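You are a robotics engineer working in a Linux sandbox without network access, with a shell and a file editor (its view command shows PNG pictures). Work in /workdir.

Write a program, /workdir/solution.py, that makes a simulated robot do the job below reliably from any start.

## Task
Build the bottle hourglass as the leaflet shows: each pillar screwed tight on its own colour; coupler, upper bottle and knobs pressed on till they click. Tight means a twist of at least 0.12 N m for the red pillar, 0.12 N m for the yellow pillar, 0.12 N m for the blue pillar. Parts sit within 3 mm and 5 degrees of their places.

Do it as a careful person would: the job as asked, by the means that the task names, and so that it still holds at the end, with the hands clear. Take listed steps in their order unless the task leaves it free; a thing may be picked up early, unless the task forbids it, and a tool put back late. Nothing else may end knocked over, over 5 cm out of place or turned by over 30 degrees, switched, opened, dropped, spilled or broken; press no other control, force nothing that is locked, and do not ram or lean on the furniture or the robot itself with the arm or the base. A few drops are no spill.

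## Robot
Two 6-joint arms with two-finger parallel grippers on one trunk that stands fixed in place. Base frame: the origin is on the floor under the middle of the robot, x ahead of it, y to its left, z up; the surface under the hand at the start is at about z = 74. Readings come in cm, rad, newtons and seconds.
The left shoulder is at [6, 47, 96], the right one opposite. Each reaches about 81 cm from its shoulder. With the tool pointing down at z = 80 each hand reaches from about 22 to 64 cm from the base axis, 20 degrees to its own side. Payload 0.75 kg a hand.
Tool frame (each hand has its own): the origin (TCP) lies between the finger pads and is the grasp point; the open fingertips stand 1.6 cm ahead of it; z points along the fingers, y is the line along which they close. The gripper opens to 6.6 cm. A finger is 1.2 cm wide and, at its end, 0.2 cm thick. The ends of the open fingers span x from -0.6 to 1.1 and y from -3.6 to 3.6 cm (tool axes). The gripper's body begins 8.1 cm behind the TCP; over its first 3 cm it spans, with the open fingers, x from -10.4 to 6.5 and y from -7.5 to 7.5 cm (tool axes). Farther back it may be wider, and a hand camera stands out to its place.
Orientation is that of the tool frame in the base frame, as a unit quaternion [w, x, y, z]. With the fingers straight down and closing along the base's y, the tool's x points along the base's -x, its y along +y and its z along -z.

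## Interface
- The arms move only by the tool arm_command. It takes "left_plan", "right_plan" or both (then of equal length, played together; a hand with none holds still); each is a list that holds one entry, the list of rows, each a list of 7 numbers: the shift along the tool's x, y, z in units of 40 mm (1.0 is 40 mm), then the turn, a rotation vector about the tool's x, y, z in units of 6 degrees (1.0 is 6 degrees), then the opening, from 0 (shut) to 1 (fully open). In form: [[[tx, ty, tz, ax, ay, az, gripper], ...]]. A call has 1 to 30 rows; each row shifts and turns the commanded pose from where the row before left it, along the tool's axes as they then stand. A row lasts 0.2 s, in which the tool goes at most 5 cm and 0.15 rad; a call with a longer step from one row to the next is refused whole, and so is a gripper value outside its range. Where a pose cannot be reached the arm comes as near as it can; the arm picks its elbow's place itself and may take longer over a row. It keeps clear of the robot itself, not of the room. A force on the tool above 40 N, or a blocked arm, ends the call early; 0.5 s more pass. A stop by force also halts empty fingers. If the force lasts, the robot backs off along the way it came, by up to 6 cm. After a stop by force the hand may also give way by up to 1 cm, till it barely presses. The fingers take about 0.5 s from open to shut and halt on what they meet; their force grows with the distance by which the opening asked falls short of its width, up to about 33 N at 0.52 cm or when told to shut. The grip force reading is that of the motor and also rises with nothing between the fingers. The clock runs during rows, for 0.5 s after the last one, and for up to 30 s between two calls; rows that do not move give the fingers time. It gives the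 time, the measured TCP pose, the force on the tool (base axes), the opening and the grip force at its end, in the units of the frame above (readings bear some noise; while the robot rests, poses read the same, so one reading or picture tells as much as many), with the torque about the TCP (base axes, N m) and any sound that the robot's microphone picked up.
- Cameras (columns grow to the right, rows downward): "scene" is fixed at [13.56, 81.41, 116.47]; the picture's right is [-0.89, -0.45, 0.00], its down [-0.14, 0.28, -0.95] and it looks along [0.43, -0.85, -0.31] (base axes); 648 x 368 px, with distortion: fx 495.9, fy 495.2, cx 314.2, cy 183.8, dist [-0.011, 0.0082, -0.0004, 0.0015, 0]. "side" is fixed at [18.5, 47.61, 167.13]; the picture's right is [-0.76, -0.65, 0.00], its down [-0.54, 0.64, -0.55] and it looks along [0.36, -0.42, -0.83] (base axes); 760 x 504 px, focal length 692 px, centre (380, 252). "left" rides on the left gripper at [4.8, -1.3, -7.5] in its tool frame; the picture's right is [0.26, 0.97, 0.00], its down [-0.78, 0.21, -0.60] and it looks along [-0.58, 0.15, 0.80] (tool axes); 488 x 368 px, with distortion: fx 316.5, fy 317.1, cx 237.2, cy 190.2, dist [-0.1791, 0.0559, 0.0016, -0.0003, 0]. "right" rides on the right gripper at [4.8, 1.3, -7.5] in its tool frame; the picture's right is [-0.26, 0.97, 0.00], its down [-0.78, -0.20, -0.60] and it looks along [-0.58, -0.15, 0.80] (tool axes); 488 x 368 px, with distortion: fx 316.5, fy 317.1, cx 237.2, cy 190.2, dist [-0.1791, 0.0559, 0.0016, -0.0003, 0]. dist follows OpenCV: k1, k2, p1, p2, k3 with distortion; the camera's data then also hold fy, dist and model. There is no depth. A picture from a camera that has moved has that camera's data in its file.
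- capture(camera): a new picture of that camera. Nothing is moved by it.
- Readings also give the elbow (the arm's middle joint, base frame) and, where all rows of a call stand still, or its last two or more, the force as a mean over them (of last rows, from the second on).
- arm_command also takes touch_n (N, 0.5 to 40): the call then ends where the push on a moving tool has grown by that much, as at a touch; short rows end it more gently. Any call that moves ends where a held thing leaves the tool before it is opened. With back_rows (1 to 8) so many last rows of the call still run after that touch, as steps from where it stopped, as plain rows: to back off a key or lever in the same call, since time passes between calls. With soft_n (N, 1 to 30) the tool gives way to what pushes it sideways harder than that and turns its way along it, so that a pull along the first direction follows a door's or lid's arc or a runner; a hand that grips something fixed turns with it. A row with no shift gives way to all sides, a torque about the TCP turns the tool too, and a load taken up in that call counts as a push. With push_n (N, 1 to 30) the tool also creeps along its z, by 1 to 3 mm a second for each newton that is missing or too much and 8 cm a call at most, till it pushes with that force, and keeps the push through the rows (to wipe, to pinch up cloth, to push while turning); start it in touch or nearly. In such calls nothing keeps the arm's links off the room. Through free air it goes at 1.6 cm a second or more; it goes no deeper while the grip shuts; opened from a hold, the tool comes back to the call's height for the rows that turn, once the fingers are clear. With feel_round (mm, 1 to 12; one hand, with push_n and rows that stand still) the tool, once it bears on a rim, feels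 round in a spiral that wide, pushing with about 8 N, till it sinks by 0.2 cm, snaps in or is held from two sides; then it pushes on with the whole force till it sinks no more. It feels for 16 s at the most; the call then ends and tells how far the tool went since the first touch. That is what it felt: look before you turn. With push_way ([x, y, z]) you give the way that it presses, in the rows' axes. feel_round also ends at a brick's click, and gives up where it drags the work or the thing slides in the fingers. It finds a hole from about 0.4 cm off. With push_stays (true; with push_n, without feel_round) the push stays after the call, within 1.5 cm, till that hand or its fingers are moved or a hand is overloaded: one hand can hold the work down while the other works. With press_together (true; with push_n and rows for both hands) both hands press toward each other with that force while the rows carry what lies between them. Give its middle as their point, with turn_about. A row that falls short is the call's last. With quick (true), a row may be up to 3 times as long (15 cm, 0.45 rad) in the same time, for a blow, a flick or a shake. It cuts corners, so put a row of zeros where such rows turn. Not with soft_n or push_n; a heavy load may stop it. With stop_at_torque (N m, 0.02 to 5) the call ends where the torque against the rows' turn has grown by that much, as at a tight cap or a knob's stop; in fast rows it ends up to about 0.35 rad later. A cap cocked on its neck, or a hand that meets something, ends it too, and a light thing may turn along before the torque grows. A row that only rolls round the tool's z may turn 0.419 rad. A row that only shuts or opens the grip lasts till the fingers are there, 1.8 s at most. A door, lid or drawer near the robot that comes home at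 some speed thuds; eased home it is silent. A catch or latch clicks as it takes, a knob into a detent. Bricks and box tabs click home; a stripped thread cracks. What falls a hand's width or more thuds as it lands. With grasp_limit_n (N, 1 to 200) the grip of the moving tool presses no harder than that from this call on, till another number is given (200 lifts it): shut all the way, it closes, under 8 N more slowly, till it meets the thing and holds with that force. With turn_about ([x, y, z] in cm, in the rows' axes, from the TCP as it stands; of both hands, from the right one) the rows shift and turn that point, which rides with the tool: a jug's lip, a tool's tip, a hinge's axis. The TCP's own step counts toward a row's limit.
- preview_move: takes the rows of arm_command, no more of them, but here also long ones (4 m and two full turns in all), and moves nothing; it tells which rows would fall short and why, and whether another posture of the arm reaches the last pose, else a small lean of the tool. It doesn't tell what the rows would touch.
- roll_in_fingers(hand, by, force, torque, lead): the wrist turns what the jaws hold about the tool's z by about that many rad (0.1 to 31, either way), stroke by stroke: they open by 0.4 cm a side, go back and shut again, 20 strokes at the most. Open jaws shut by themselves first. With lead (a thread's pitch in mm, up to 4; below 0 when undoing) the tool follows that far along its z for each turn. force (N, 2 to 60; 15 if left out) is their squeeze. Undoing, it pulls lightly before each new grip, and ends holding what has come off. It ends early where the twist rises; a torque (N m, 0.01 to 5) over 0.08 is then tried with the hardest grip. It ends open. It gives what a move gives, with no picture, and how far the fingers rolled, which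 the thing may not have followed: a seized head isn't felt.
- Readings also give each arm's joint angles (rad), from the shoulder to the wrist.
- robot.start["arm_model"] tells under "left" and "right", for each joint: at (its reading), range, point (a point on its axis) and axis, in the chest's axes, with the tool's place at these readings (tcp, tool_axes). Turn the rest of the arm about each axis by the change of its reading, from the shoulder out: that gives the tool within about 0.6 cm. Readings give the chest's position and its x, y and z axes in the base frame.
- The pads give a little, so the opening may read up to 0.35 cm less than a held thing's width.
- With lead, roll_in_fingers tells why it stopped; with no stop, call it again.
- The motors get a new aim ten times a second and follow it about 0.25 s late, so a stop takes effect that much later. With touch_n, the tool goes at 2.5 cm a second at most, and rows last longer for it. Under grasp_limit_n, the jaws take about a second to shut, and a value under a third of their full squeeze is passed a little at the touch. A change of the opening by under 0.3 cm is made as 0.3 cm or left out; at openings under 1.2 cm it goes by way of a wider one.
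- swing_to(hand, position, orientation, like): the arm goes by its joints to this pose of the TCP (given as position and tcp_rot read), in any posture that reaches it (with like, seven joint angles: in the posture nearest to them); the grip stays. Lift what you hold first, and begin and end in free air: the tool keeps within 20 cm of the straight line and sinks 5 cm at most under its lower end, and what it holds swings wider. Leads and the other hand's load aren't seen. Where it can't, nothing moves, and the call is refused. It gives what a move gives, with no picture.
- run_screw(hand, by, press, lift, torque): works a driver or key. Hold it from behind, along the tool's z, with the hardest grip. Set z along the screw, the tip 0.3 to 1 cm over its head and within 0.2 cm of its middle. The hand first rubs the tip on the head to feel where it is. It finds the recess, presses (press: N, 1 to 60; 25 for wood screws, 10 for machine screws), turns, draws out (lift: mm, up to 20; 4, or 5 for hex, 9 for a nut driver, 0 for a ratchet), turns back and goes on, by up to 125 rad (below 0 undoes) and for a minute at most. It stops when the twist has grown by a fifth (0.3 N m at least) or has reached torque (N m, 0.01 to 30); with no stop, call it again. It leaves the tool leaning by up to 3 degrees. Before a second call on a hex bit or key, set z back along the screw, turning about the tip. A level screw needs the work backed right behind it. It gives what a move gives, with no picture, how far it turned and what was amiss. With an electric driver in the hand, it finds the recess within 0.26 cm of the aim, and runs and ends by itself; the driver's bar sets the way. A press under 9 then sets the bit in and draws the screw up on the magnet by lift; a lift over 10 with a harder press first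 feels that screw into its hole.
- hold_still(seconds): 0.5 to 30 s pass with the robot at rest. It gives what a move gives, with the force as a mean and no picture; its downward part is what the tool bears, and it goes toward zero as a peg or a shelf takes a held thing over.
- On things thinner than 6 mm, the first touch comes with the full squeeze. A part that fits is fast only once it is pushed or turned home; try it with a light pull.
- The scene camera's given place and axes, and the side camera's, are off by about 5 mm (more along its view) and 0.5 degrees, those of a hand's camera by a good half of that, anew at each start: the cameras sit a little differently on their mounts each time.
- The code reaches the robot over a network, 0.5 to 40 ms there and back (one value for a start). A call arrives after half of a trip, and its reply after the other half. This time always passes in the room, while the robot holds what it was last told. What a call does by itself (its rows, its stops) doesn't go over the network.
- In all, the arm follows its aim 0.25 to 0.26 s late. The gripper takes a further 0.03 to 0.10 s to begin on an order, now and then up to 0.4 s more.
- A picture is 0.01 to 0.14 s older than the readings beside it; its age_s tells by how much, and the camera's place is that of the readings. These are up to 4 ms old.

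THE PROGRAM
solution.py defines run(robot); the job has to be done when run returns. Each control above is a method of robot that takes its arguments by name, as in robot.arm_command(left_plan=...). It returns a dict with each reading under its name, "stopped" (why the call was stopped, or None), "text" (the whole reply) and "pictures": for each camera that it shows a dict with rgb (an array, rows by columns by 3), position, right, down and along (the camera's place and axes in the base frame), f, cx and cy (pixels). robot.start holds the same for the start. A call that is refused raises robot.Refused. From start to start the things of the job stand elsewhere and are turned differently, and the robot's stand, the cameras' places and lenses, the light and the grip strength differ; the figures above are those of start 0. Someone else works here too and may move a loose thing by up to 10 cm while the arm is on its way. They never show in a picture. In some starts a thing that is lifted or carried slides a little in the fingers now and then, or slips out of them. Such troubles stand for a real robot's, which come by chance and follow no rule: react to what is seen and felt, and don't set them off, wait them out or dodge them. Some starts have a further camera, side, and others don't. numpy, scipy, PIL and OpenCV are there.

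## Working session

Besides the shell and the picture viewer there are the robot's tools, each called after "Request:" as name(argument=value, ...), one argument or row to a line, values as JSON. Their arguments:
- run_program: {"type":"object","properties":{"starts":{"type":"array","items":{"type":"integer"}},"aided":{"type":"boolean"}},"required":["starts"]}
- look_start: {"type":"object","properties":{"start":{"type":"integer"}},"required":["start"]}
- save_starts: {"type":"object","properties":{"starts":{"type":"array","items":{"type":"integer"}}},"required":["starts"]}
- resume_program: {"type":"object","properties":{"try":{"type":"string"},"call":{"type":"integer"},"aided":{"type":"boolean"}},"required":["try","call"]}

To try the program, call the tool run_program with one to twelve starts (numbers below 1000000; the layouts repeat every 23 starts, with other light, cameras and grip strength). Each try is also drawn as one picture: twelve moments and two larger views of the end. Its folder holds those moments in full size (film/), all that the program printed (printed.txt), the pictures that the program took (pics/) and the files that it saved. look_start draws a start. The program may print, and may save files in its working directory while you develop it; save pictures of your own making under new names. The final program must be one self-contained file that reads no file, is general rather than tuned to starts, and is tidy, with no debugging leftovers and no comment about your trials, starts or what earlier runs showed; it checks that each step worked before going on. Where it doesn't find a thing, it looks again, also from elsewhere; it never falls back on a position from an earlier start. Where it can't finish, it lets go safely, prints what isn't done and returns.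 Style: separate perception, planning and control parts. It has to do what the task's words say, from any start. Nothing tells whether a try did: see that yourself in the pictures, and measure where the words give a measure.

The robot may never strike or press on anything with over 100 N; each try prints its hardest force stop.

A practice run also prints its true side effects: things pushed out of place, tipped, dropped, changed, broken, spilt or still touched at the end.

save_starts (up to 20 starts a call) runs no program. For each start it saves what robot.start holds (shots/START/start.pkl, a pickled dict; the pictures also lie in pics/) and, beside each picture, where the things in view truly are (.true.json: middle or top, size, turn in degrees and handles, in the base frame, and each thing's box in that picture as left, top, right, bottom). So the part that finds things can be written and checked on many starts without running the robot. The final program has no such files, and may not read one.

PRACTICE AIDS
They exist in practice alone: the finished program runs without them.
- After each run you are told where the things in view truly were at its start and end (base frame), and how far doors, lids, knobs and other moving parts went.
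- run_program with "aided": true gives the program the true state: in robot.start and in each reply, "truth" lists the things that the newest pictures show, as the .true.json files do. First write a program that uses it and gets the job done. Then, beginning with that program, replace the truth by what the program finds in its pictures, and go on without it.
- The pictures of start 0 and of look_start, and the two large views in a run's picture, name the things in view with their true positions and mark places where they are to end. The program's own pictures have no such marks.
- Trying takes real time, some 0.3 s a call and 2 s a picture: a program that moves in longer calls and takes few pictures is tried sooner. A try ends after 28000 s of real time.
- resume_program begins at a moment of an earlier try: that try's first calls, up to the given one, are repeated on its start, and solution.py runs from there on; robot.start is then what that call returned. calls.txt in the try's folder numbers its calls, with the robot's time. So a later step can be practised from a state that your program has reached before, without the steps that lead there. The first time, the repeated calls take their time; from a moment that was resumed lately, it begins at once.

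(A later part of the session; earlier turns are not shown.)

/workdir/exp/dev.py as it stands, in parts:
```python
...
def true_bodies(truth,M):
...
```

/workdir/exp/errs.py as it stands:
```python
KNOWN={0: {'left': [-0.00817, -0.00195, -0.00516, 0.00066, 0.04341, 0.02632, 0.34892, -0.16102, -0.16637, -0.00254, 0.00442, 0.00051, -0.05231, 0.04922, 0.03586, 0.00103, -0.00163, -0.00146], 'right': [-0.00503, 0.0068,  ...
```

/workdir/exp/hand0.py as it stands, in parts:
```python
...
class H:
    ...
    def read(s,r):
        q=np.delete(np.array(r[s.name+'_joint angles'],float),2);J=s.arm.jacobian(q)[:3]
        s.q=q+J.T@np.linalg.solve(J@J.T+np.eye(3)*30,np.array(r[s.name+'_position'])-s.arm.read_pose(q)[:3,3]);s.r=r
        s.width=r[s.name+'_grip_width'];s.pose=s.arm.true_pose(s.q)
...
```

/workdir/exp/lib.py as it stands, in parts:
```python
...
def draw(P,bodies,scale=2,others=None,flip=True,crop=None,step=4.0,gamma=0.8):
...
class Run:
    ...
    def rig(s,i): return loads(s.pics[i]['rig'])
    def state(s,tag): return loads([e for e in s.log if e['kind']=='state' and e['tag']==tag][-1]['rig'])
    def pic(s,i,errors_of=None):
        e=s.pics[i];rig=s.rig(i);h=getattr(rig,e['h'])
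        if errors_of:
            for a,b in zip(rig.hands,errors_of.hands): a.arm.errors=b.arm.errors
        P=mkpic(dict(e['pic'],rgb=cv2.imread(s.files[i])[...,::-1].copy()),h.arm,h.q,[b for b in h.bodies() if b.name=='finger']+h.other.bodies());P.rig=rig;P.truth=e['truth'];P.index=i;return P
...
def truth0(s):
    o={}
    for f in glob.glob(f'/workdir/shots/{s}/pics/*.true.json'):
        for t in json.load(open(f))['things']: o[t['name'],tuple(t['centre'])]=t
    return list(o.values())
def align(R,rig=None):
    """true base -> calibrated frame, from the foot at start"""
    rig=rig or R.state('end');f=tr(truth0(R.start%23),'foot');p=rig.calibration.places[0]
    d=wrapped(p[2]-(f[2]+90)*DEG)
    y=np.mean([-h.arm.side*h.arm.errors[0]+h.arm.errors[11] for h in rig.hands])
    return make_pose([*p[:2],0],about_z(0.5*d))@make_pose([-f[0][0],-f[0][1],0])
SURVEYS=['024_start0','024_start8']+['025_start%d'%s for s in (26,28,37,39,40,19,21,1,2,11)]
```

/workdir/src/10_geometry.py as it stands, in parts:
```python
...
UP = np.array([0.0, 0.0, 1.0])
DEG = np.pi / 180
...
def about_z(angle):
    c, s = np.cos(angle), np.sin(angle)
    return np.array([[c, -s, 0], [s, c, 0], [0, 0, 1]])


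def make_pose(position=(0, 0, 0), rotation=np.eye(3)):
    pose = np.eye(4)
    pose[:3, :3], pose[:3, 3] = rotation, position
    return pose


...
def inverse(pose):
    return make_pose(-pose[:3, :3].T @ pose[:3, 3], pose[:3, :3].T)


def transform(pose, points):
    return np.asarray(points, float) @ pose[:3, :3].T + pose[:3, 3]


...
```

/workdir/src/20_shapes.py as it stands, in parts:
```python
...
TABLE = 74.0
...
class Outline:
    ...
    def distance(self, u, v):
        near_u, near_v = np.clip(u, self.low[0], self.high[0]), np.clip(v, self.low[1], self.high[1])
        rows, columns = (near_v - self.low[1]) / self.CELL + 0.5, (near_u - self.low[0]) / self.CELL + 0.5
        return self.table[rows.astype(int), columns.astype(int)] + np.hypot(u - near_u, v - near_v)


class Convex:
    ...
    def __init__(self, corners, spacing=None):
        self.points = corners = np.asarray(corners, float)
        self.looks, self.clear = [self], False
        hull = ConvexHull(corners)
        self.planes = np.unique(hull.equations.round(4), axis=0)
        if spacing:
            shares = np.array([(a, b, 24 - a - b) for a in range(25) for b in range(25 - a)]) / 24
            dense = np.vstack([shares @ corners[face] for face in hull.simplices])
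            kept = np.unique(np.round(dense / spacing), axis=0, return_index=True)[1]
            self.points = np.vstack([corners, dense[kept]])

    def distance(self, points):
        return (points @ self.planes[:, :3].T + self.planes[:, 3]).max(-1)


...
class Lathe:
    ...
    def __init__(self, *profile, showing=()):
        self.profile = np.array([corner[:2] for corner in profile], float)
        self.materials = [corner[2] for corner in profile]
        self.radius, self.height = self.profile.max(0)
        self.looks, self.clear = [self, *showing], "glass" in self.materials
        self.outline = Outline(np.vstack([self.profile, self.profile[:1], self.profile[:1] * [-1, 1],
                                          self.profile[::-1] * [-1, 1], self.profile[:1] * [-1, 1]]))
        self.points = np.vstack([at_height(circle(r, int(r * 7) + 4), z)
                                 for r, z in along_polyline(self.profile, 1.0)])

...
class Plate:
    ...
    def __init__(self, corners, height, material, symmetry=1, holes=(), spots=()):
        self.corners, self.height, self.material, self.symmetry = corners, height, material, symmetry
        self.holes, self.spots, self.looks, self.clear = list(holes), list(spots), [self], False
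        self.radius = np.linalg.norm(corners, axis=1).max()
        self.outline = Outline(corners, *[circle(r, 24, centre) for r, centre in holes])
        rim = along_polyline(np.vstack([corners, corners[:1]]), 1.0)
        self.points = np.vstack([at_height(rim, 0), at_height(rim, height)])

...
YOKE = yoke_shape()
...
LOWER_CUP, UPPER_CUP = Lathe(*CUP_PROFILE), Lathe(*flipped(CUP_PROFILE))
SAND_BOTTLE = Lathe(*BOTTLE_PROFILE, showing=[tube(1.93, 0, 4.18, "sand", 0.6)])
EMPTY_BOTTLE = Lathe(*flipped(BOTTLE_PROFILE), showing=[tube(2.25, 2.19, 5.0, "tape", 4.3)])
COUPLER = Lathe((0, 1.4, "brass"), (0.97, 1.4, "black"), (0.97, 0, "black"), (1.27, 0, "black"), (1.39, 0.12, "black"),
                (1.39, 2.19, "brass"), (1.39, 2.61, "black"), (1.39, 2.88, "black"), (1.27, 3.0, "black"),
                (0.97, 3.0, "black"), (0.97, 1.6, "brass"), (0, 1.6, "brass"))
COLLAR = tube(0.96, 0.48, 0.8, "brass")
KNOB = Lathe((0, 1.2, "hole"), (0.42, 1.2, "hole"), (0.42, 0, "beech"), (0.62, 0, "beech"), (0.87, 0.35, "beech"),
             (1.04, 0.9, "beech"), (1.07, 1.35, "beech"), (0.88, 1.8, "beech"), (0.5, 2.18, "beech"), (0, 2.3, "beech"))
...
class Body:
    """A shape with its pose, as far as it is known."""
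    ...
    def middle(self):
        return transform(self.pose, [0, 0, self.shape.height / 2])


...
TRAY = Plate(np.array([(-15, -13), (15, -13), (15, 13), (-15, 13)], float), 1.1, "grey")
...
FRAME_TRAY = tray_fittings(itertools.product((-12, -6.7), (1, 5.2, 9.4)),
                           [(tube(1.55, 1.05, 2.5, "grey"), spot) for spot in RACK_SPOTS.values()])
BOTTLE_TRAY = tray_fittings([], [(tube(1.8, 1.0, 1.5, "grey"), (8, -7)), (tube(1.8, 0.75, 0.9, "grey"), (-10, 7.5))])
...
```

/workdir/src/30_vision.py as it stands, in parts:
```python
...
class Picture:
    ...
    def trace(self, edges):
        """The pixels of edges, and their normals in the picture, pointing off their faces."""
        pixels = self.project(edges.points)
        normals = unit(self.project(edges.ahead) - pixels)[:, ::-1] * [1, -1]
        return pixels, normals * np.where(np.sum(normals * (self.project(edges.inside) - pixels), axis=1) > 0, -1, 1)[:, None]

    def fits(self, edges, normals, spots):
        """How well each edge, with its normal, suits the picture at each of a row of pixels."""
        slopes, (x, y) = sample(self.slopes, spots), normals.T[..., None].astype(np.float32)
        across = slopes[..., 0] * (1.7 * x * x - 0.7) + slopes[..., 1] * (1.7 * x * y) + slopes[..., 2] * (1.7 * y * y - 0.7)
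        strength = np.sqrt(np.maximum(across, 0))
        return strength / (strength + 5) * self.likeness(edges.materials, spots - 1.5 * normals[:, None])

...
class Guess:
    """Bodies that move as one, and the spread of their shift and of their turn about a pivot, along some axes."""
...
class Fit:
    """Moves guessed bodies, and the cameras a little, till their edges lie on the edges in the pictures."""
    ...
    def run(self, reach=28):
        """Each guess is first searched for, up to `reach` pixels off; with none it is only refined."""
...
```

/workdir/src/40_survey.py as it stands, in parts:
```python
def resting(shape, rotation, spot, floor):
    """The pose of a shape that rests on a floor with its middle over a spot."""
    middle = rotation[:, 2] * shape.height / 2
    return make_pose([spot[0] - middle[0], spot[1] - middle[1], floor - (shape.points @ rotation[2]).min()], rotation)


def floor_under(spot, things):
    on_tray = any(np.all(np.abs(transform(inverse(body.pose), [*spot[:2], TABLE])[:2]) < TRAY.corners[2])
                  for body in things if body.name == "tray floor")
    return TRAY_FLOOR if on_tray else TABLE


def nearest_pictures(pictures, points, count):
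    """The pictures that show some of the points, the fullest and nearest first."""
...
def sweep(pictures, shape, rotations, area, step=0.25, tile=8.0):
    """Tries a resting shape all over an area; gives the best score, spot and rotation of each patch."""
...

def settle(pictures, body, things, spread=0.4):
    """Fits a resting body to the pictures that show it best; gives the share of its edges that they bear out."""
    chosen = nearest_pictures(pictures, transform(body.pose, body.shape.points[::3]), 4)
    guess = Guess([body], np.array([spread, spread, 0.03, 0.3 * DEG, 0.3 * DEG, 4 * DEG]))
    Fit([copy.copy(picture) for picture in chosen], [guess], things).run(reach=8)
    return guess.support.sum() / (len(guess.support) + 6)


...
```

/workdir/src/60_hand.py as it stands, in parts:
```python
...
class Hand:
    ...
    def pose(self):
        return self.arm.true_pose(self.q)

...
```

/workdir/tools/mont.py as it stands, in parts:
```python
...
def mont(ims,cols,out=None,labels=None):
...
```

View /workdir/v/a.png

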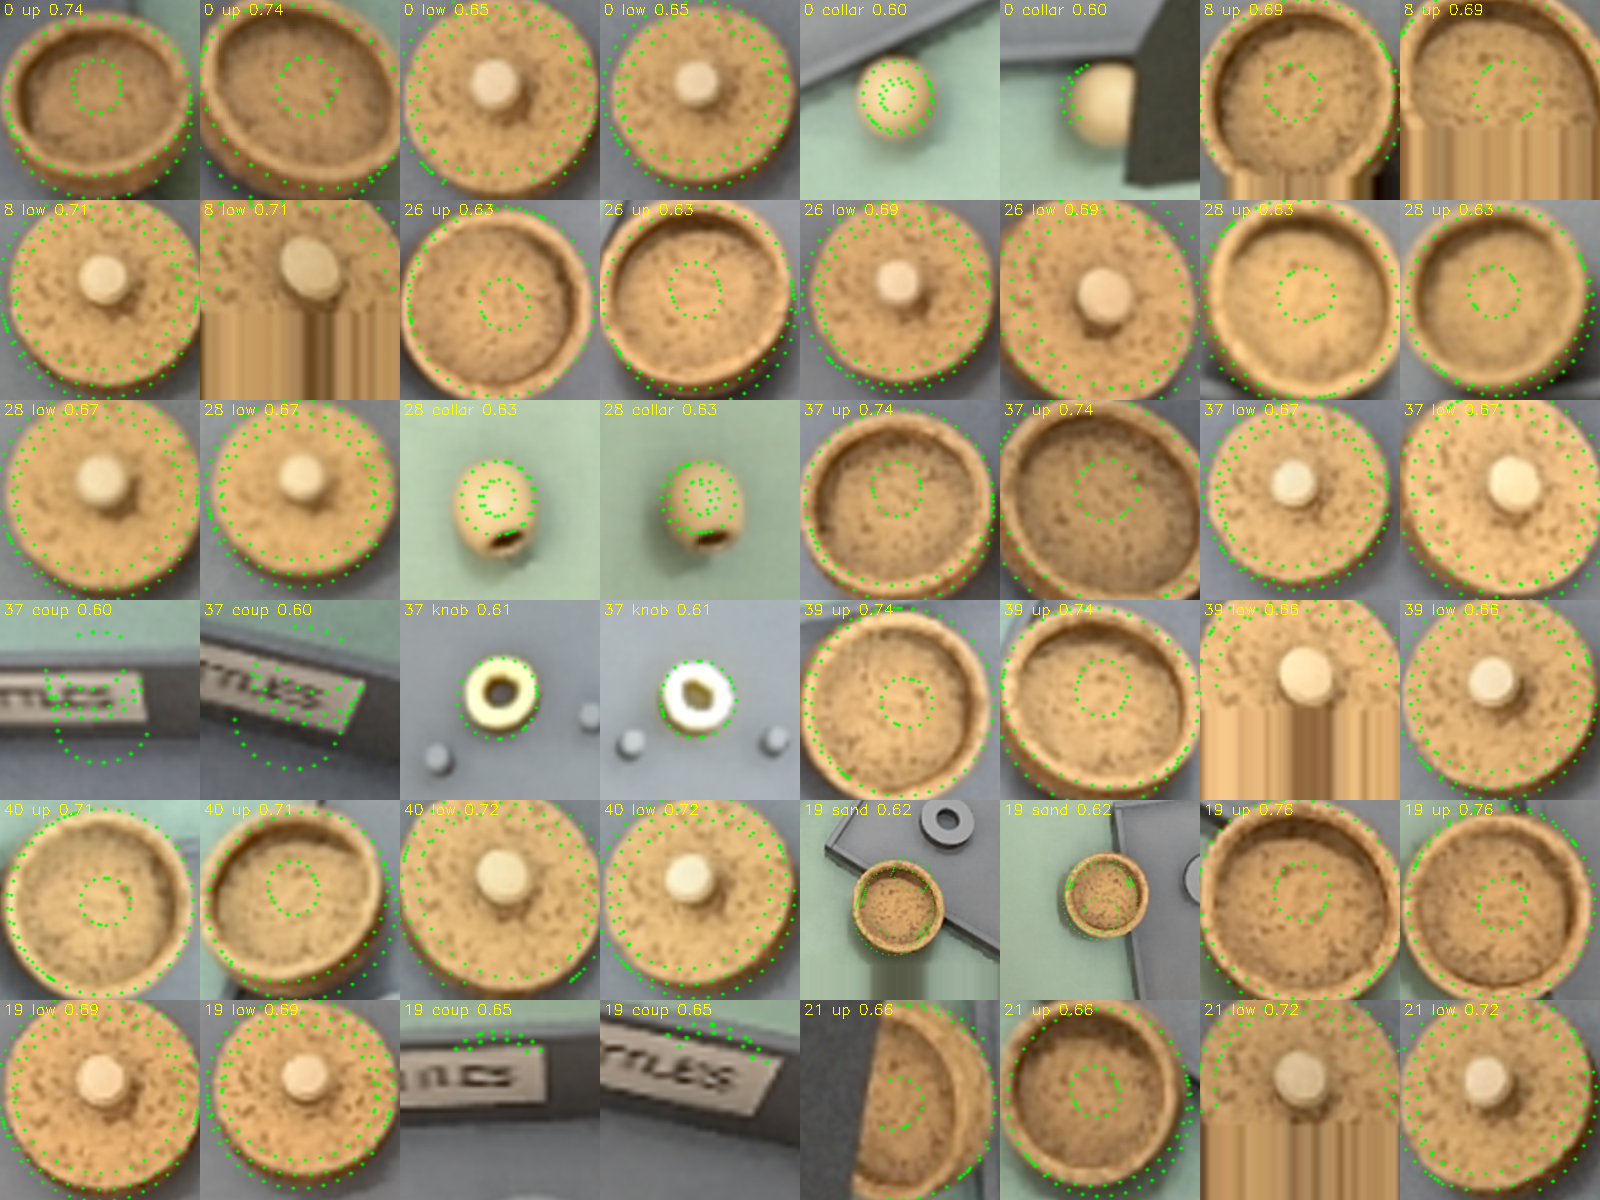

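```bash
cd /workdir && python3 - <<'EOF'
p='/workdir/src/40_survey.py';s=open(p).read()
a=s.index('def settle(')
s=s[:a]+'''def evidence(pictures, body, things):
    """How well pictures bear out a body: about 0.2 by chance and 0.4 to 0.8 where it is."""
    total, count = 0.0, 12
    for picture in pictures:
        edges = picture.edges(body, things, 3)
        if len(edges.points):
            pixels, normals = picture.trace(edges)
            total += picture.fits(edges, normals, pixels[:, None] + [[-0.5], [0.5]] * normals[:, None]).max(1).sum()
            count += len(pixels)
    return total / count


def settle(pictures, body, things, spread):
    """Fits a body to the pictures that show it best, and gives the evidence for it."""
    chosen = [copy.copy(picture) for picture in nearest_pictures(pictures, transform(body.pose, body.shape.points[::3]), 4)]
    Fit(chosen, [Guess([body], np.array(spread))], things).run(reach=6)
    return evidence(chosen, body, things)


def overlaps(body, things):
    """Whether a body takes up the room of any of the things."""
    for other in things:
        for a, b in ((body, other), (other, body)):
            points = transform(inverse(b.pose) @ a.pose, a.shape.points)
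            if isinstance(b.shape, Lathe):
                inside = np.maximum(np.hypot(*points[:, :2].T) - b.shape.radius, np.abs(points[:, 2] - b.shape.height / 2) - b.shape.height / 2)
            else:
                inside = b.shape.distance(points)
            if inside.min() < -0.15 and np.mean(inside < 0.1) > 0.1 or np.linalg.norm(a.middle - b.middle) < 0.8:
                return True
    return False


def candidates(pictures, shape, rotations, area, things, count, stilts=0.0):
    """The likeliest resting bodies of a shape that are not among the things, each with its evidence."""
    found = []
    for _, spot, rotation in sweep(pictures, shape, rotations, area):
        body = Body("", shape, resting(shape, rotation, spot, floor_under(spot, things) + stilts))
        if len(found) < count and not overlaps(body, things + [other for _, other in found]):
            found.append((settle(pictures, body, things, [0.4, 0.4, 0.03 + stilts, 0.005, 0.005, 0.07]), body))
    return [(score, body) for score, body in found if not overlaps(body, things)]
'''
open(p,'w').write(s)
p='/workdir/src/20_shapes.py';s=open(p).read()
s=s.replace('''        return transform(self.pose, [0, 0, self.shape.height / 2])''','''        return transform(self.pose, self.shape.middle)''')
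s=s.replace('''        self.looks, self.clear = [self], False
        hull''','''        self.looks, self.clear, self.middle = [self], False, corners.mean(0)
        hull''')
s=s.replace('''        self.radius, self.height = self.profile.max(0)
''','''        self.radius, self.height = self.profile.max(0)
        self.middle = UP * self.height / 2
''').replace('''        self.radius = np.linalg.norm(corners, axis=1).max()
''','''        self.radius, self.middle = np.linalg.norm(corners, axis=1).max(), UP * height / 2
''')
open(p,'w').write(s)
EOF
cat > exp/b5.py <<'EOF'
exec(open('/workdir/exp/lib.py').read())
ims=[];lab=[];full=[]
for n in [SURVEYS[int(a)] for a in sys.argv[1:]] or SURVEYS:
    R=Run(n);rig=R.state('end');M=align(R);B=true_bodies(truth0(R.start%23),M);Ps=[R.pic(i,rig) for i in (0,3,7,8,9,10,11,14,18,19,20,21)];o=[]
    things=[rig.foot];print(n,end=' ');t=time.time()
    for fit,area in ((FRAME_TRAY,((46,62),(8,32))),(BOTTLE_TRAY,((46,62),(-40,-16)))):
        c=sweep(Ps,TRAY,[about_z(a*DEG) for a in range(-18,19,3)],area,0.5,8)
        tray=Body('tray',TRAY,resting(TRAY,c[0][2],c[0][1],TABLE))
        for k in range(2):
            fs=[Body('tray floor' if i==0 else 'tray',s,tray.pose@make_pose(p)) for i,(s,p) in enumerate(fit)];sup=settle(Ps,tray,things+fs[1:2],[.5,.5,.03,.002,.002,.05])
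        fs=[Body('tray floor' if i==0 else 'tray',s,tray.pose@make_pose(p)) for i,(s,p) in enumerate(fit)];things+=fs;print('%.2f'%sup,end=' ')
    full.append(draw(Ps[-1],[tray]+fs[5:],1,fs[1:2]))
    things+=[b for b in B if 'pillar' in b.name]
    L,Rr=((30,72),(2,50)),((30,72),(-50,-2));E=[np.eye(3)];C=[]
    for nm,sh,rots,area,cnt in (('yoke',YOKE,[about_z(a*DEG) for a in range(0,120,8)],((40,64),(4,28)),1),('sand',SAND_BOTTLE,E,Rr,1),('up',UPPER_CUP,E,Rr,1),('low',LOWER_CUP,E,Rr,1),('empty',EMPTY_BOTTLE,E,Rr,1),('coup',COUPLER,E,Rr,1),('collar',COLLAR,E,L,3),('knob',KNOB,E,L,3)):
        f=sorted(candidates(Ps,sh,rots,area,things,cnt+3,0.9*(sh is YOKE)),key=lambda x:-x[0])
        print(nm,' '.join('%d%s'%(100*s,'*' if (d:=min(np.linalg.norm(b.middle-x.middle) for x in B if x.shape is sh))<1 else '') for s,b in f[:cnt+1]),end='; ')
        for s,b in f[:cnt]:
            bad=min(np.linalg.norm(b.middle-x.middle) for x in B if x.shape is sh)>1.0
            if bad:
                for P in nearest_pictures(Ps,b.middle[None],2): ims.append(draw(P,[b],4,things,crop=(b.middle,max(3,b.shape.height*.7),200)));lab.append('%s %s %.2f'%(R.start,nm,s))
        things+=[b for s,b in f[:cnt] if s>0.35]
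    print('%.0fs'%(time.time()-t))
if ims: mont(ims[:48],8,'v/a.png',lab)
mont(full,4,'v/b.png')
EOF
python3 exp/b5.py
```

```text
024_start0 0.66 0.66 yoke 75* 75*; sand 61* 53; up 78* 69; low 76* 23; empty 58* 49; coup 49* 41; collar 75* 69* 64* 56; knob 73* 62* 58* 24; 9s
024_start8 0.78 0.65 yoke 77* 38; sand 62* 55; up 80* 71; low 81* 24; empty 64* 44; coup 43 35; collar 68* 67* 65* 47; knob 74* 67* 58* 35; 10s
025_start26 0.67 0.54 yoke 73* 31; sand 62 60*; up 75* 22; low 19 19; empty 62* 43; coup 53 53*; collar 73* 67* 66* 45; knob 71* 69* 53* 18; 10s
025_start28 0.76 0.64 yoke 80* 39; sand 61* 59; up 80* 72; low 80* 26; empty 57* 49; coup 57* 41; collar 76* 76* 70* 53; knob 75* 72* 49* 29; 10s
025_start37 0.62 0.69 yoke 76* 32; sand 63* 60; up 78* 71; low 79* 19; empty 60* 44; coup 60* 40; collar 70* 70* 65* 57; knob 74* 69* 55* 20; 10s
025_start39 0.59 0.74 yoke 73* 32; sand 65* 58; up 79* 72; low 81* 21; empty 55* 44; coup 41 38; collar 75* 65* 61* 59; knob 71* 67* 50* 18; 10s
025_start40 0.73 0.60 yoke 75* 38; sand 69* 55; up 77* 67; low 74* 23; empty 57* 38; coup 59* 41; collar 71* 67* 57* 55; knob 74* 70* 63* 20; 10s
025_start19 0.76 0.62 yoke 79* 40; sand 68 64*; up 78* 22; low 22; empty 64* 45; coup 57* 40; collar 76* 62* 58* 40; knob 76* 74* 73* 29; 10s
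025_start21 0.75 0.67 yoke 79* 39; sand 64* 61; up 77* 66; low 72* 21; empty 42 41; coup 58* 39; collar 75* 66* 58* 40; knob 73* 70* 70* 24; 10s
025_start1 0.79 0.59 yoke 76* 30; sand 63* 63; up 75* 70; low 76* 20; empty 41 40; coup 53* 45; collar 77* 68* 64* 47; knob 75* 72* 65* 20; 10s
025_start2 0.81 0.79 yoke 77* 35; sand 64* 62; up 79* 73; low 79* 23; empty 65* 43; coup 55* 39; collar 74* 57* 54* 49; knob 75* 74* 70* 24; 9s
025_start11 0.69 0.41 yoke 82* 34; sand 63* 57; up 77* 67; low 76* 26; empty 59* 45; coup 55* 37; collar 67* 60* 59* 47; knob 71* 67* 59* 39; 9s
```

View /workdir/v/b.png

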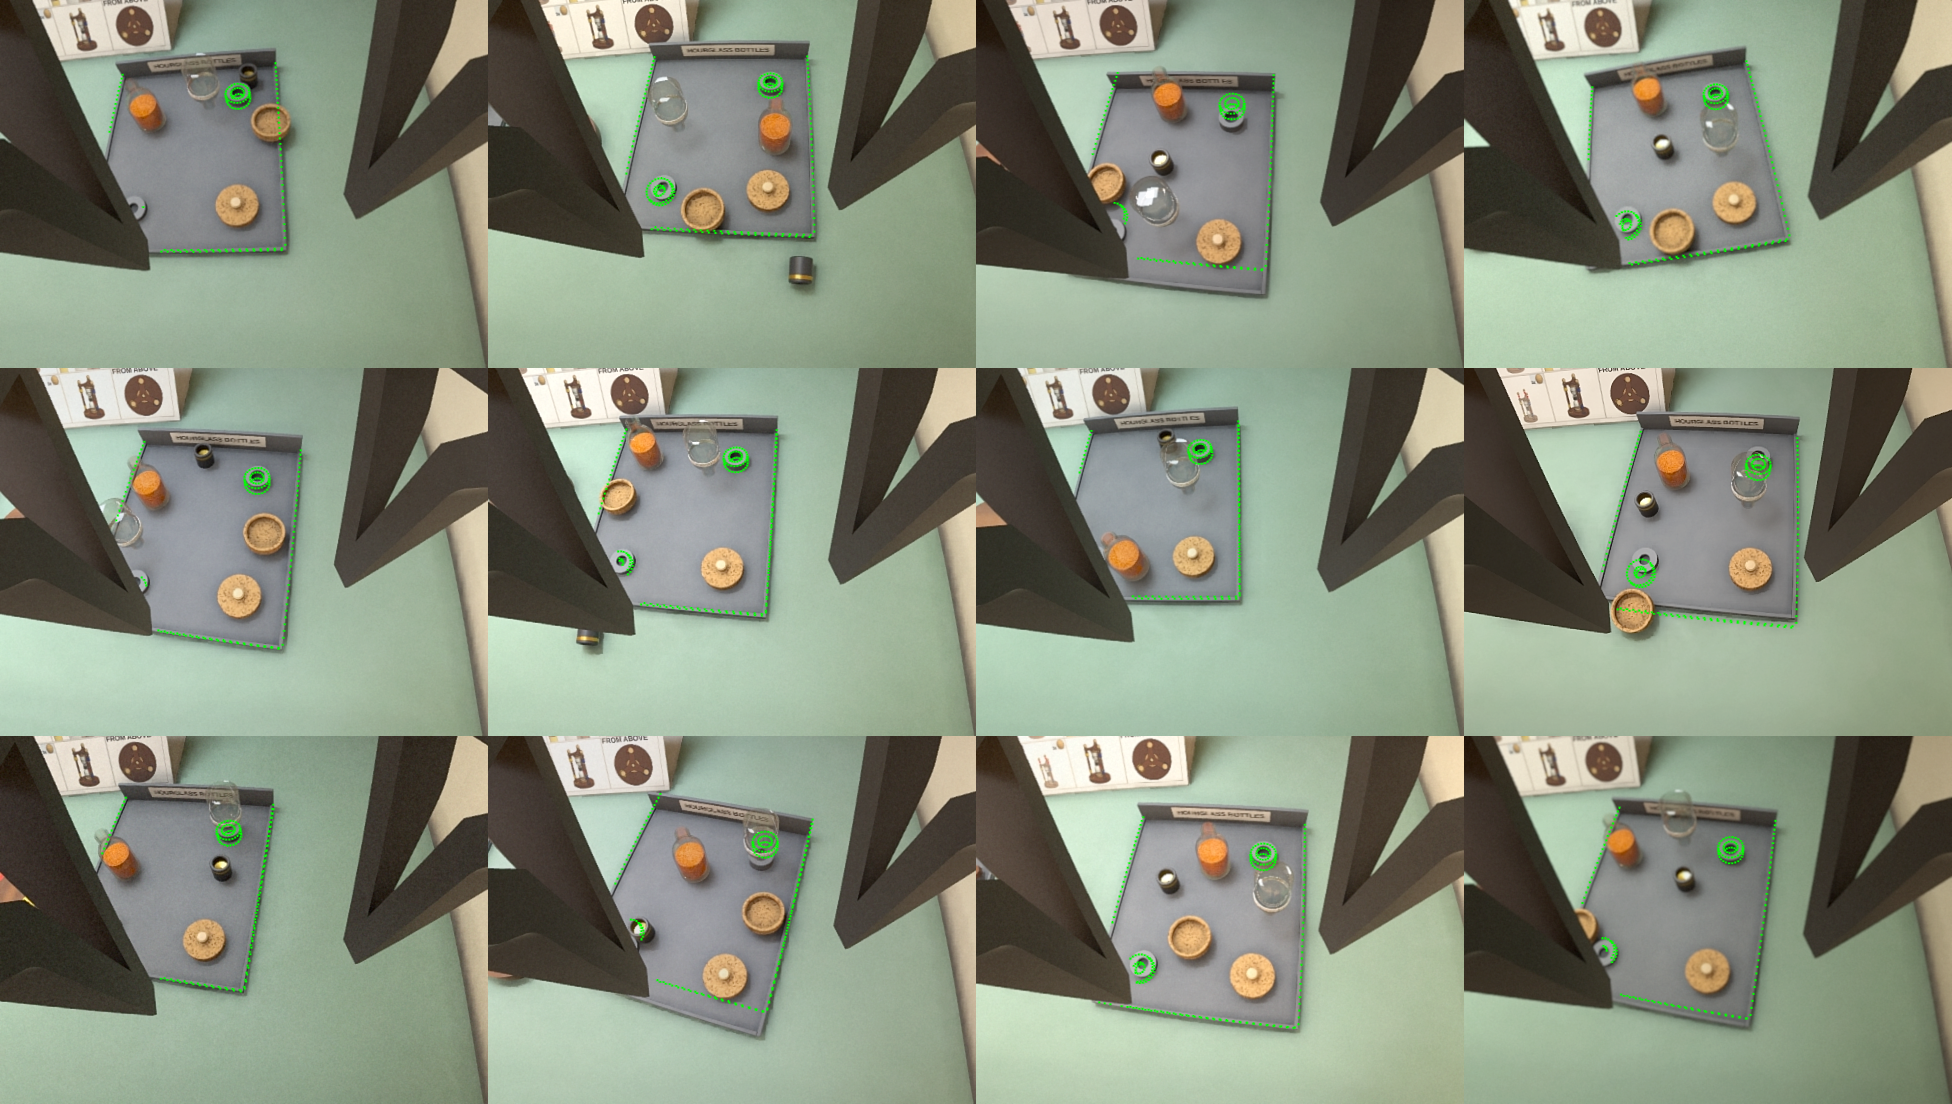

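```bash
cd /workdir; wc -l src/* exp/dev.py exp/lib.py; cat src/00* src/10*
```

```text
   17 src/00_head.py
   97 src/10_geometry.py
  207 src/20_shapes.py
  141 src/25_arm.py
   10 src/28_colours.py
  299 src/30_vision.py
   93 src/35_calibration.py
   91 src/40_survey.py
  190 src/50_planning.py
  215 src/60_hand.py
   53 src/65_rig.py
   94 exp/dev.py
   64 exp/lib.py
 1571 total
"""Builds the bottle hourglass of the leaflet with two soft-jointed arms and their hand cameras.

Lengths are in cm and angles in rad. A pose is a 4 x 4 matrix in the base frame. The file has
five parts: geometry, models of the parts and the arms, perception, planning and control; the
steps of the leaflet come last.
"""
import copy
import itertools
from dataclasses import dataclass, field

import cv2
import numpy as np
from scipy.linalg import block_diag
from scipy.optimize import least_squares
from scipy.spatial import ConvexHull
from scipy.spatial.transform import Rotation


# ======================================================================================
# Geometry
# ======================================================================================

UP = np.array([0.0, 0.0, 1.0])
DEG = np.pi / 180


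def unit(v):
    v = np.asarray(v, float)
    return v / (np.linalg.norm(v, axis=-1, keepdims=True) + 1e-12)


def turn(rotation_vector):
    return cv2.Rodrigues(np.asarray(rotation_vector, float))[0]


def turn_vector(matrix):
    return Rotation.from_matrix(matrix).as_rotvec()


def about_y(angle):
    c, s = np.cos(angle), np.sin(angle)
    return np.array([[c, 0, s], [0, 1, 0], [-s, 0, c]])


def about_z(angle):
    c, s = np.cos(angle), np.sin(angle)
    return np.array([[c, -s, 0], [s, c, 0], [0, 0, 1]])


def make_pose(position=(0, 0, 0), rotation=np.eye(3)):
    pose = np.eye(4)
    pose[:3, :3], pose[:3, 3] = rotation, position
    return pose


def small_pose(change):
    """The pose of a shift and a rotation vector, six numbers."""
    return make_pose(change[:3], turn(change[3:6]))


def inverse(pose):
    return make_pose(-pose[:3, :3].T @ pose[:3, 3], pose[:3, :3].T)


def transform(pose, points):
    return np.asarray(points, float) @ pose[:3, :3].T + pose[:3, 3]


def shifted(pose, shift):
    return make_pose(pose[:3, 3] + shift, pose[:3, :3])


def nudged(pose, change):
    """Shifts a pose and turns it about its own origin, both along the outer axes."""
    return make_pose(pose[:3, 3] + change[:3], turn(change[3:6]) @ pose[:3, :3])


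def difference(pose, reference):
    """The change that nudges the reference onto the pose."""
    return np.r_[pose[:3, 3] - reference[:3, 3], turn_vector(pose[:3, :3] @ reference[:3, :3].T)]


def turned_about(pose, point, rotation):
    return make_pose(point + rotation @ (pose[:3, 3] - point), rotation @ pose[:3, :3])


def aligning(source, target):
    """The least rotation that takes one unit vector to another."""
    axis = np.cross(source, target)
    if np.linalg.norm(axis) < 1e-6 and source @ target < 0:
        return turn(np.pi * unit(np.cross(source, [0.6, 0.8, 0.1])))
    return turn(unit(axis) * np.arctan2(np.linalg.norm(axis), source @ target))


def heading(vector):
    return np.arctan2(vector[1], vector[0])


def level(angle):
    return np.array([np.cos(angle), np.sin(angle), 0.0])


def wrapped(angle, period=2 * np.pi):
    return (angle + period / 2) % period - period / 2


def tilt_of(pose):
    return np.arccos(np.clip(pose[2, 2], -1, 1))


def leaning(azimuth, pitch):
    """The turn of a hand that points along an azimuth, pitched down, with its camera below."""
    return about_z(azimuth) @ about_y(np.pi / 2 + pitch)
```

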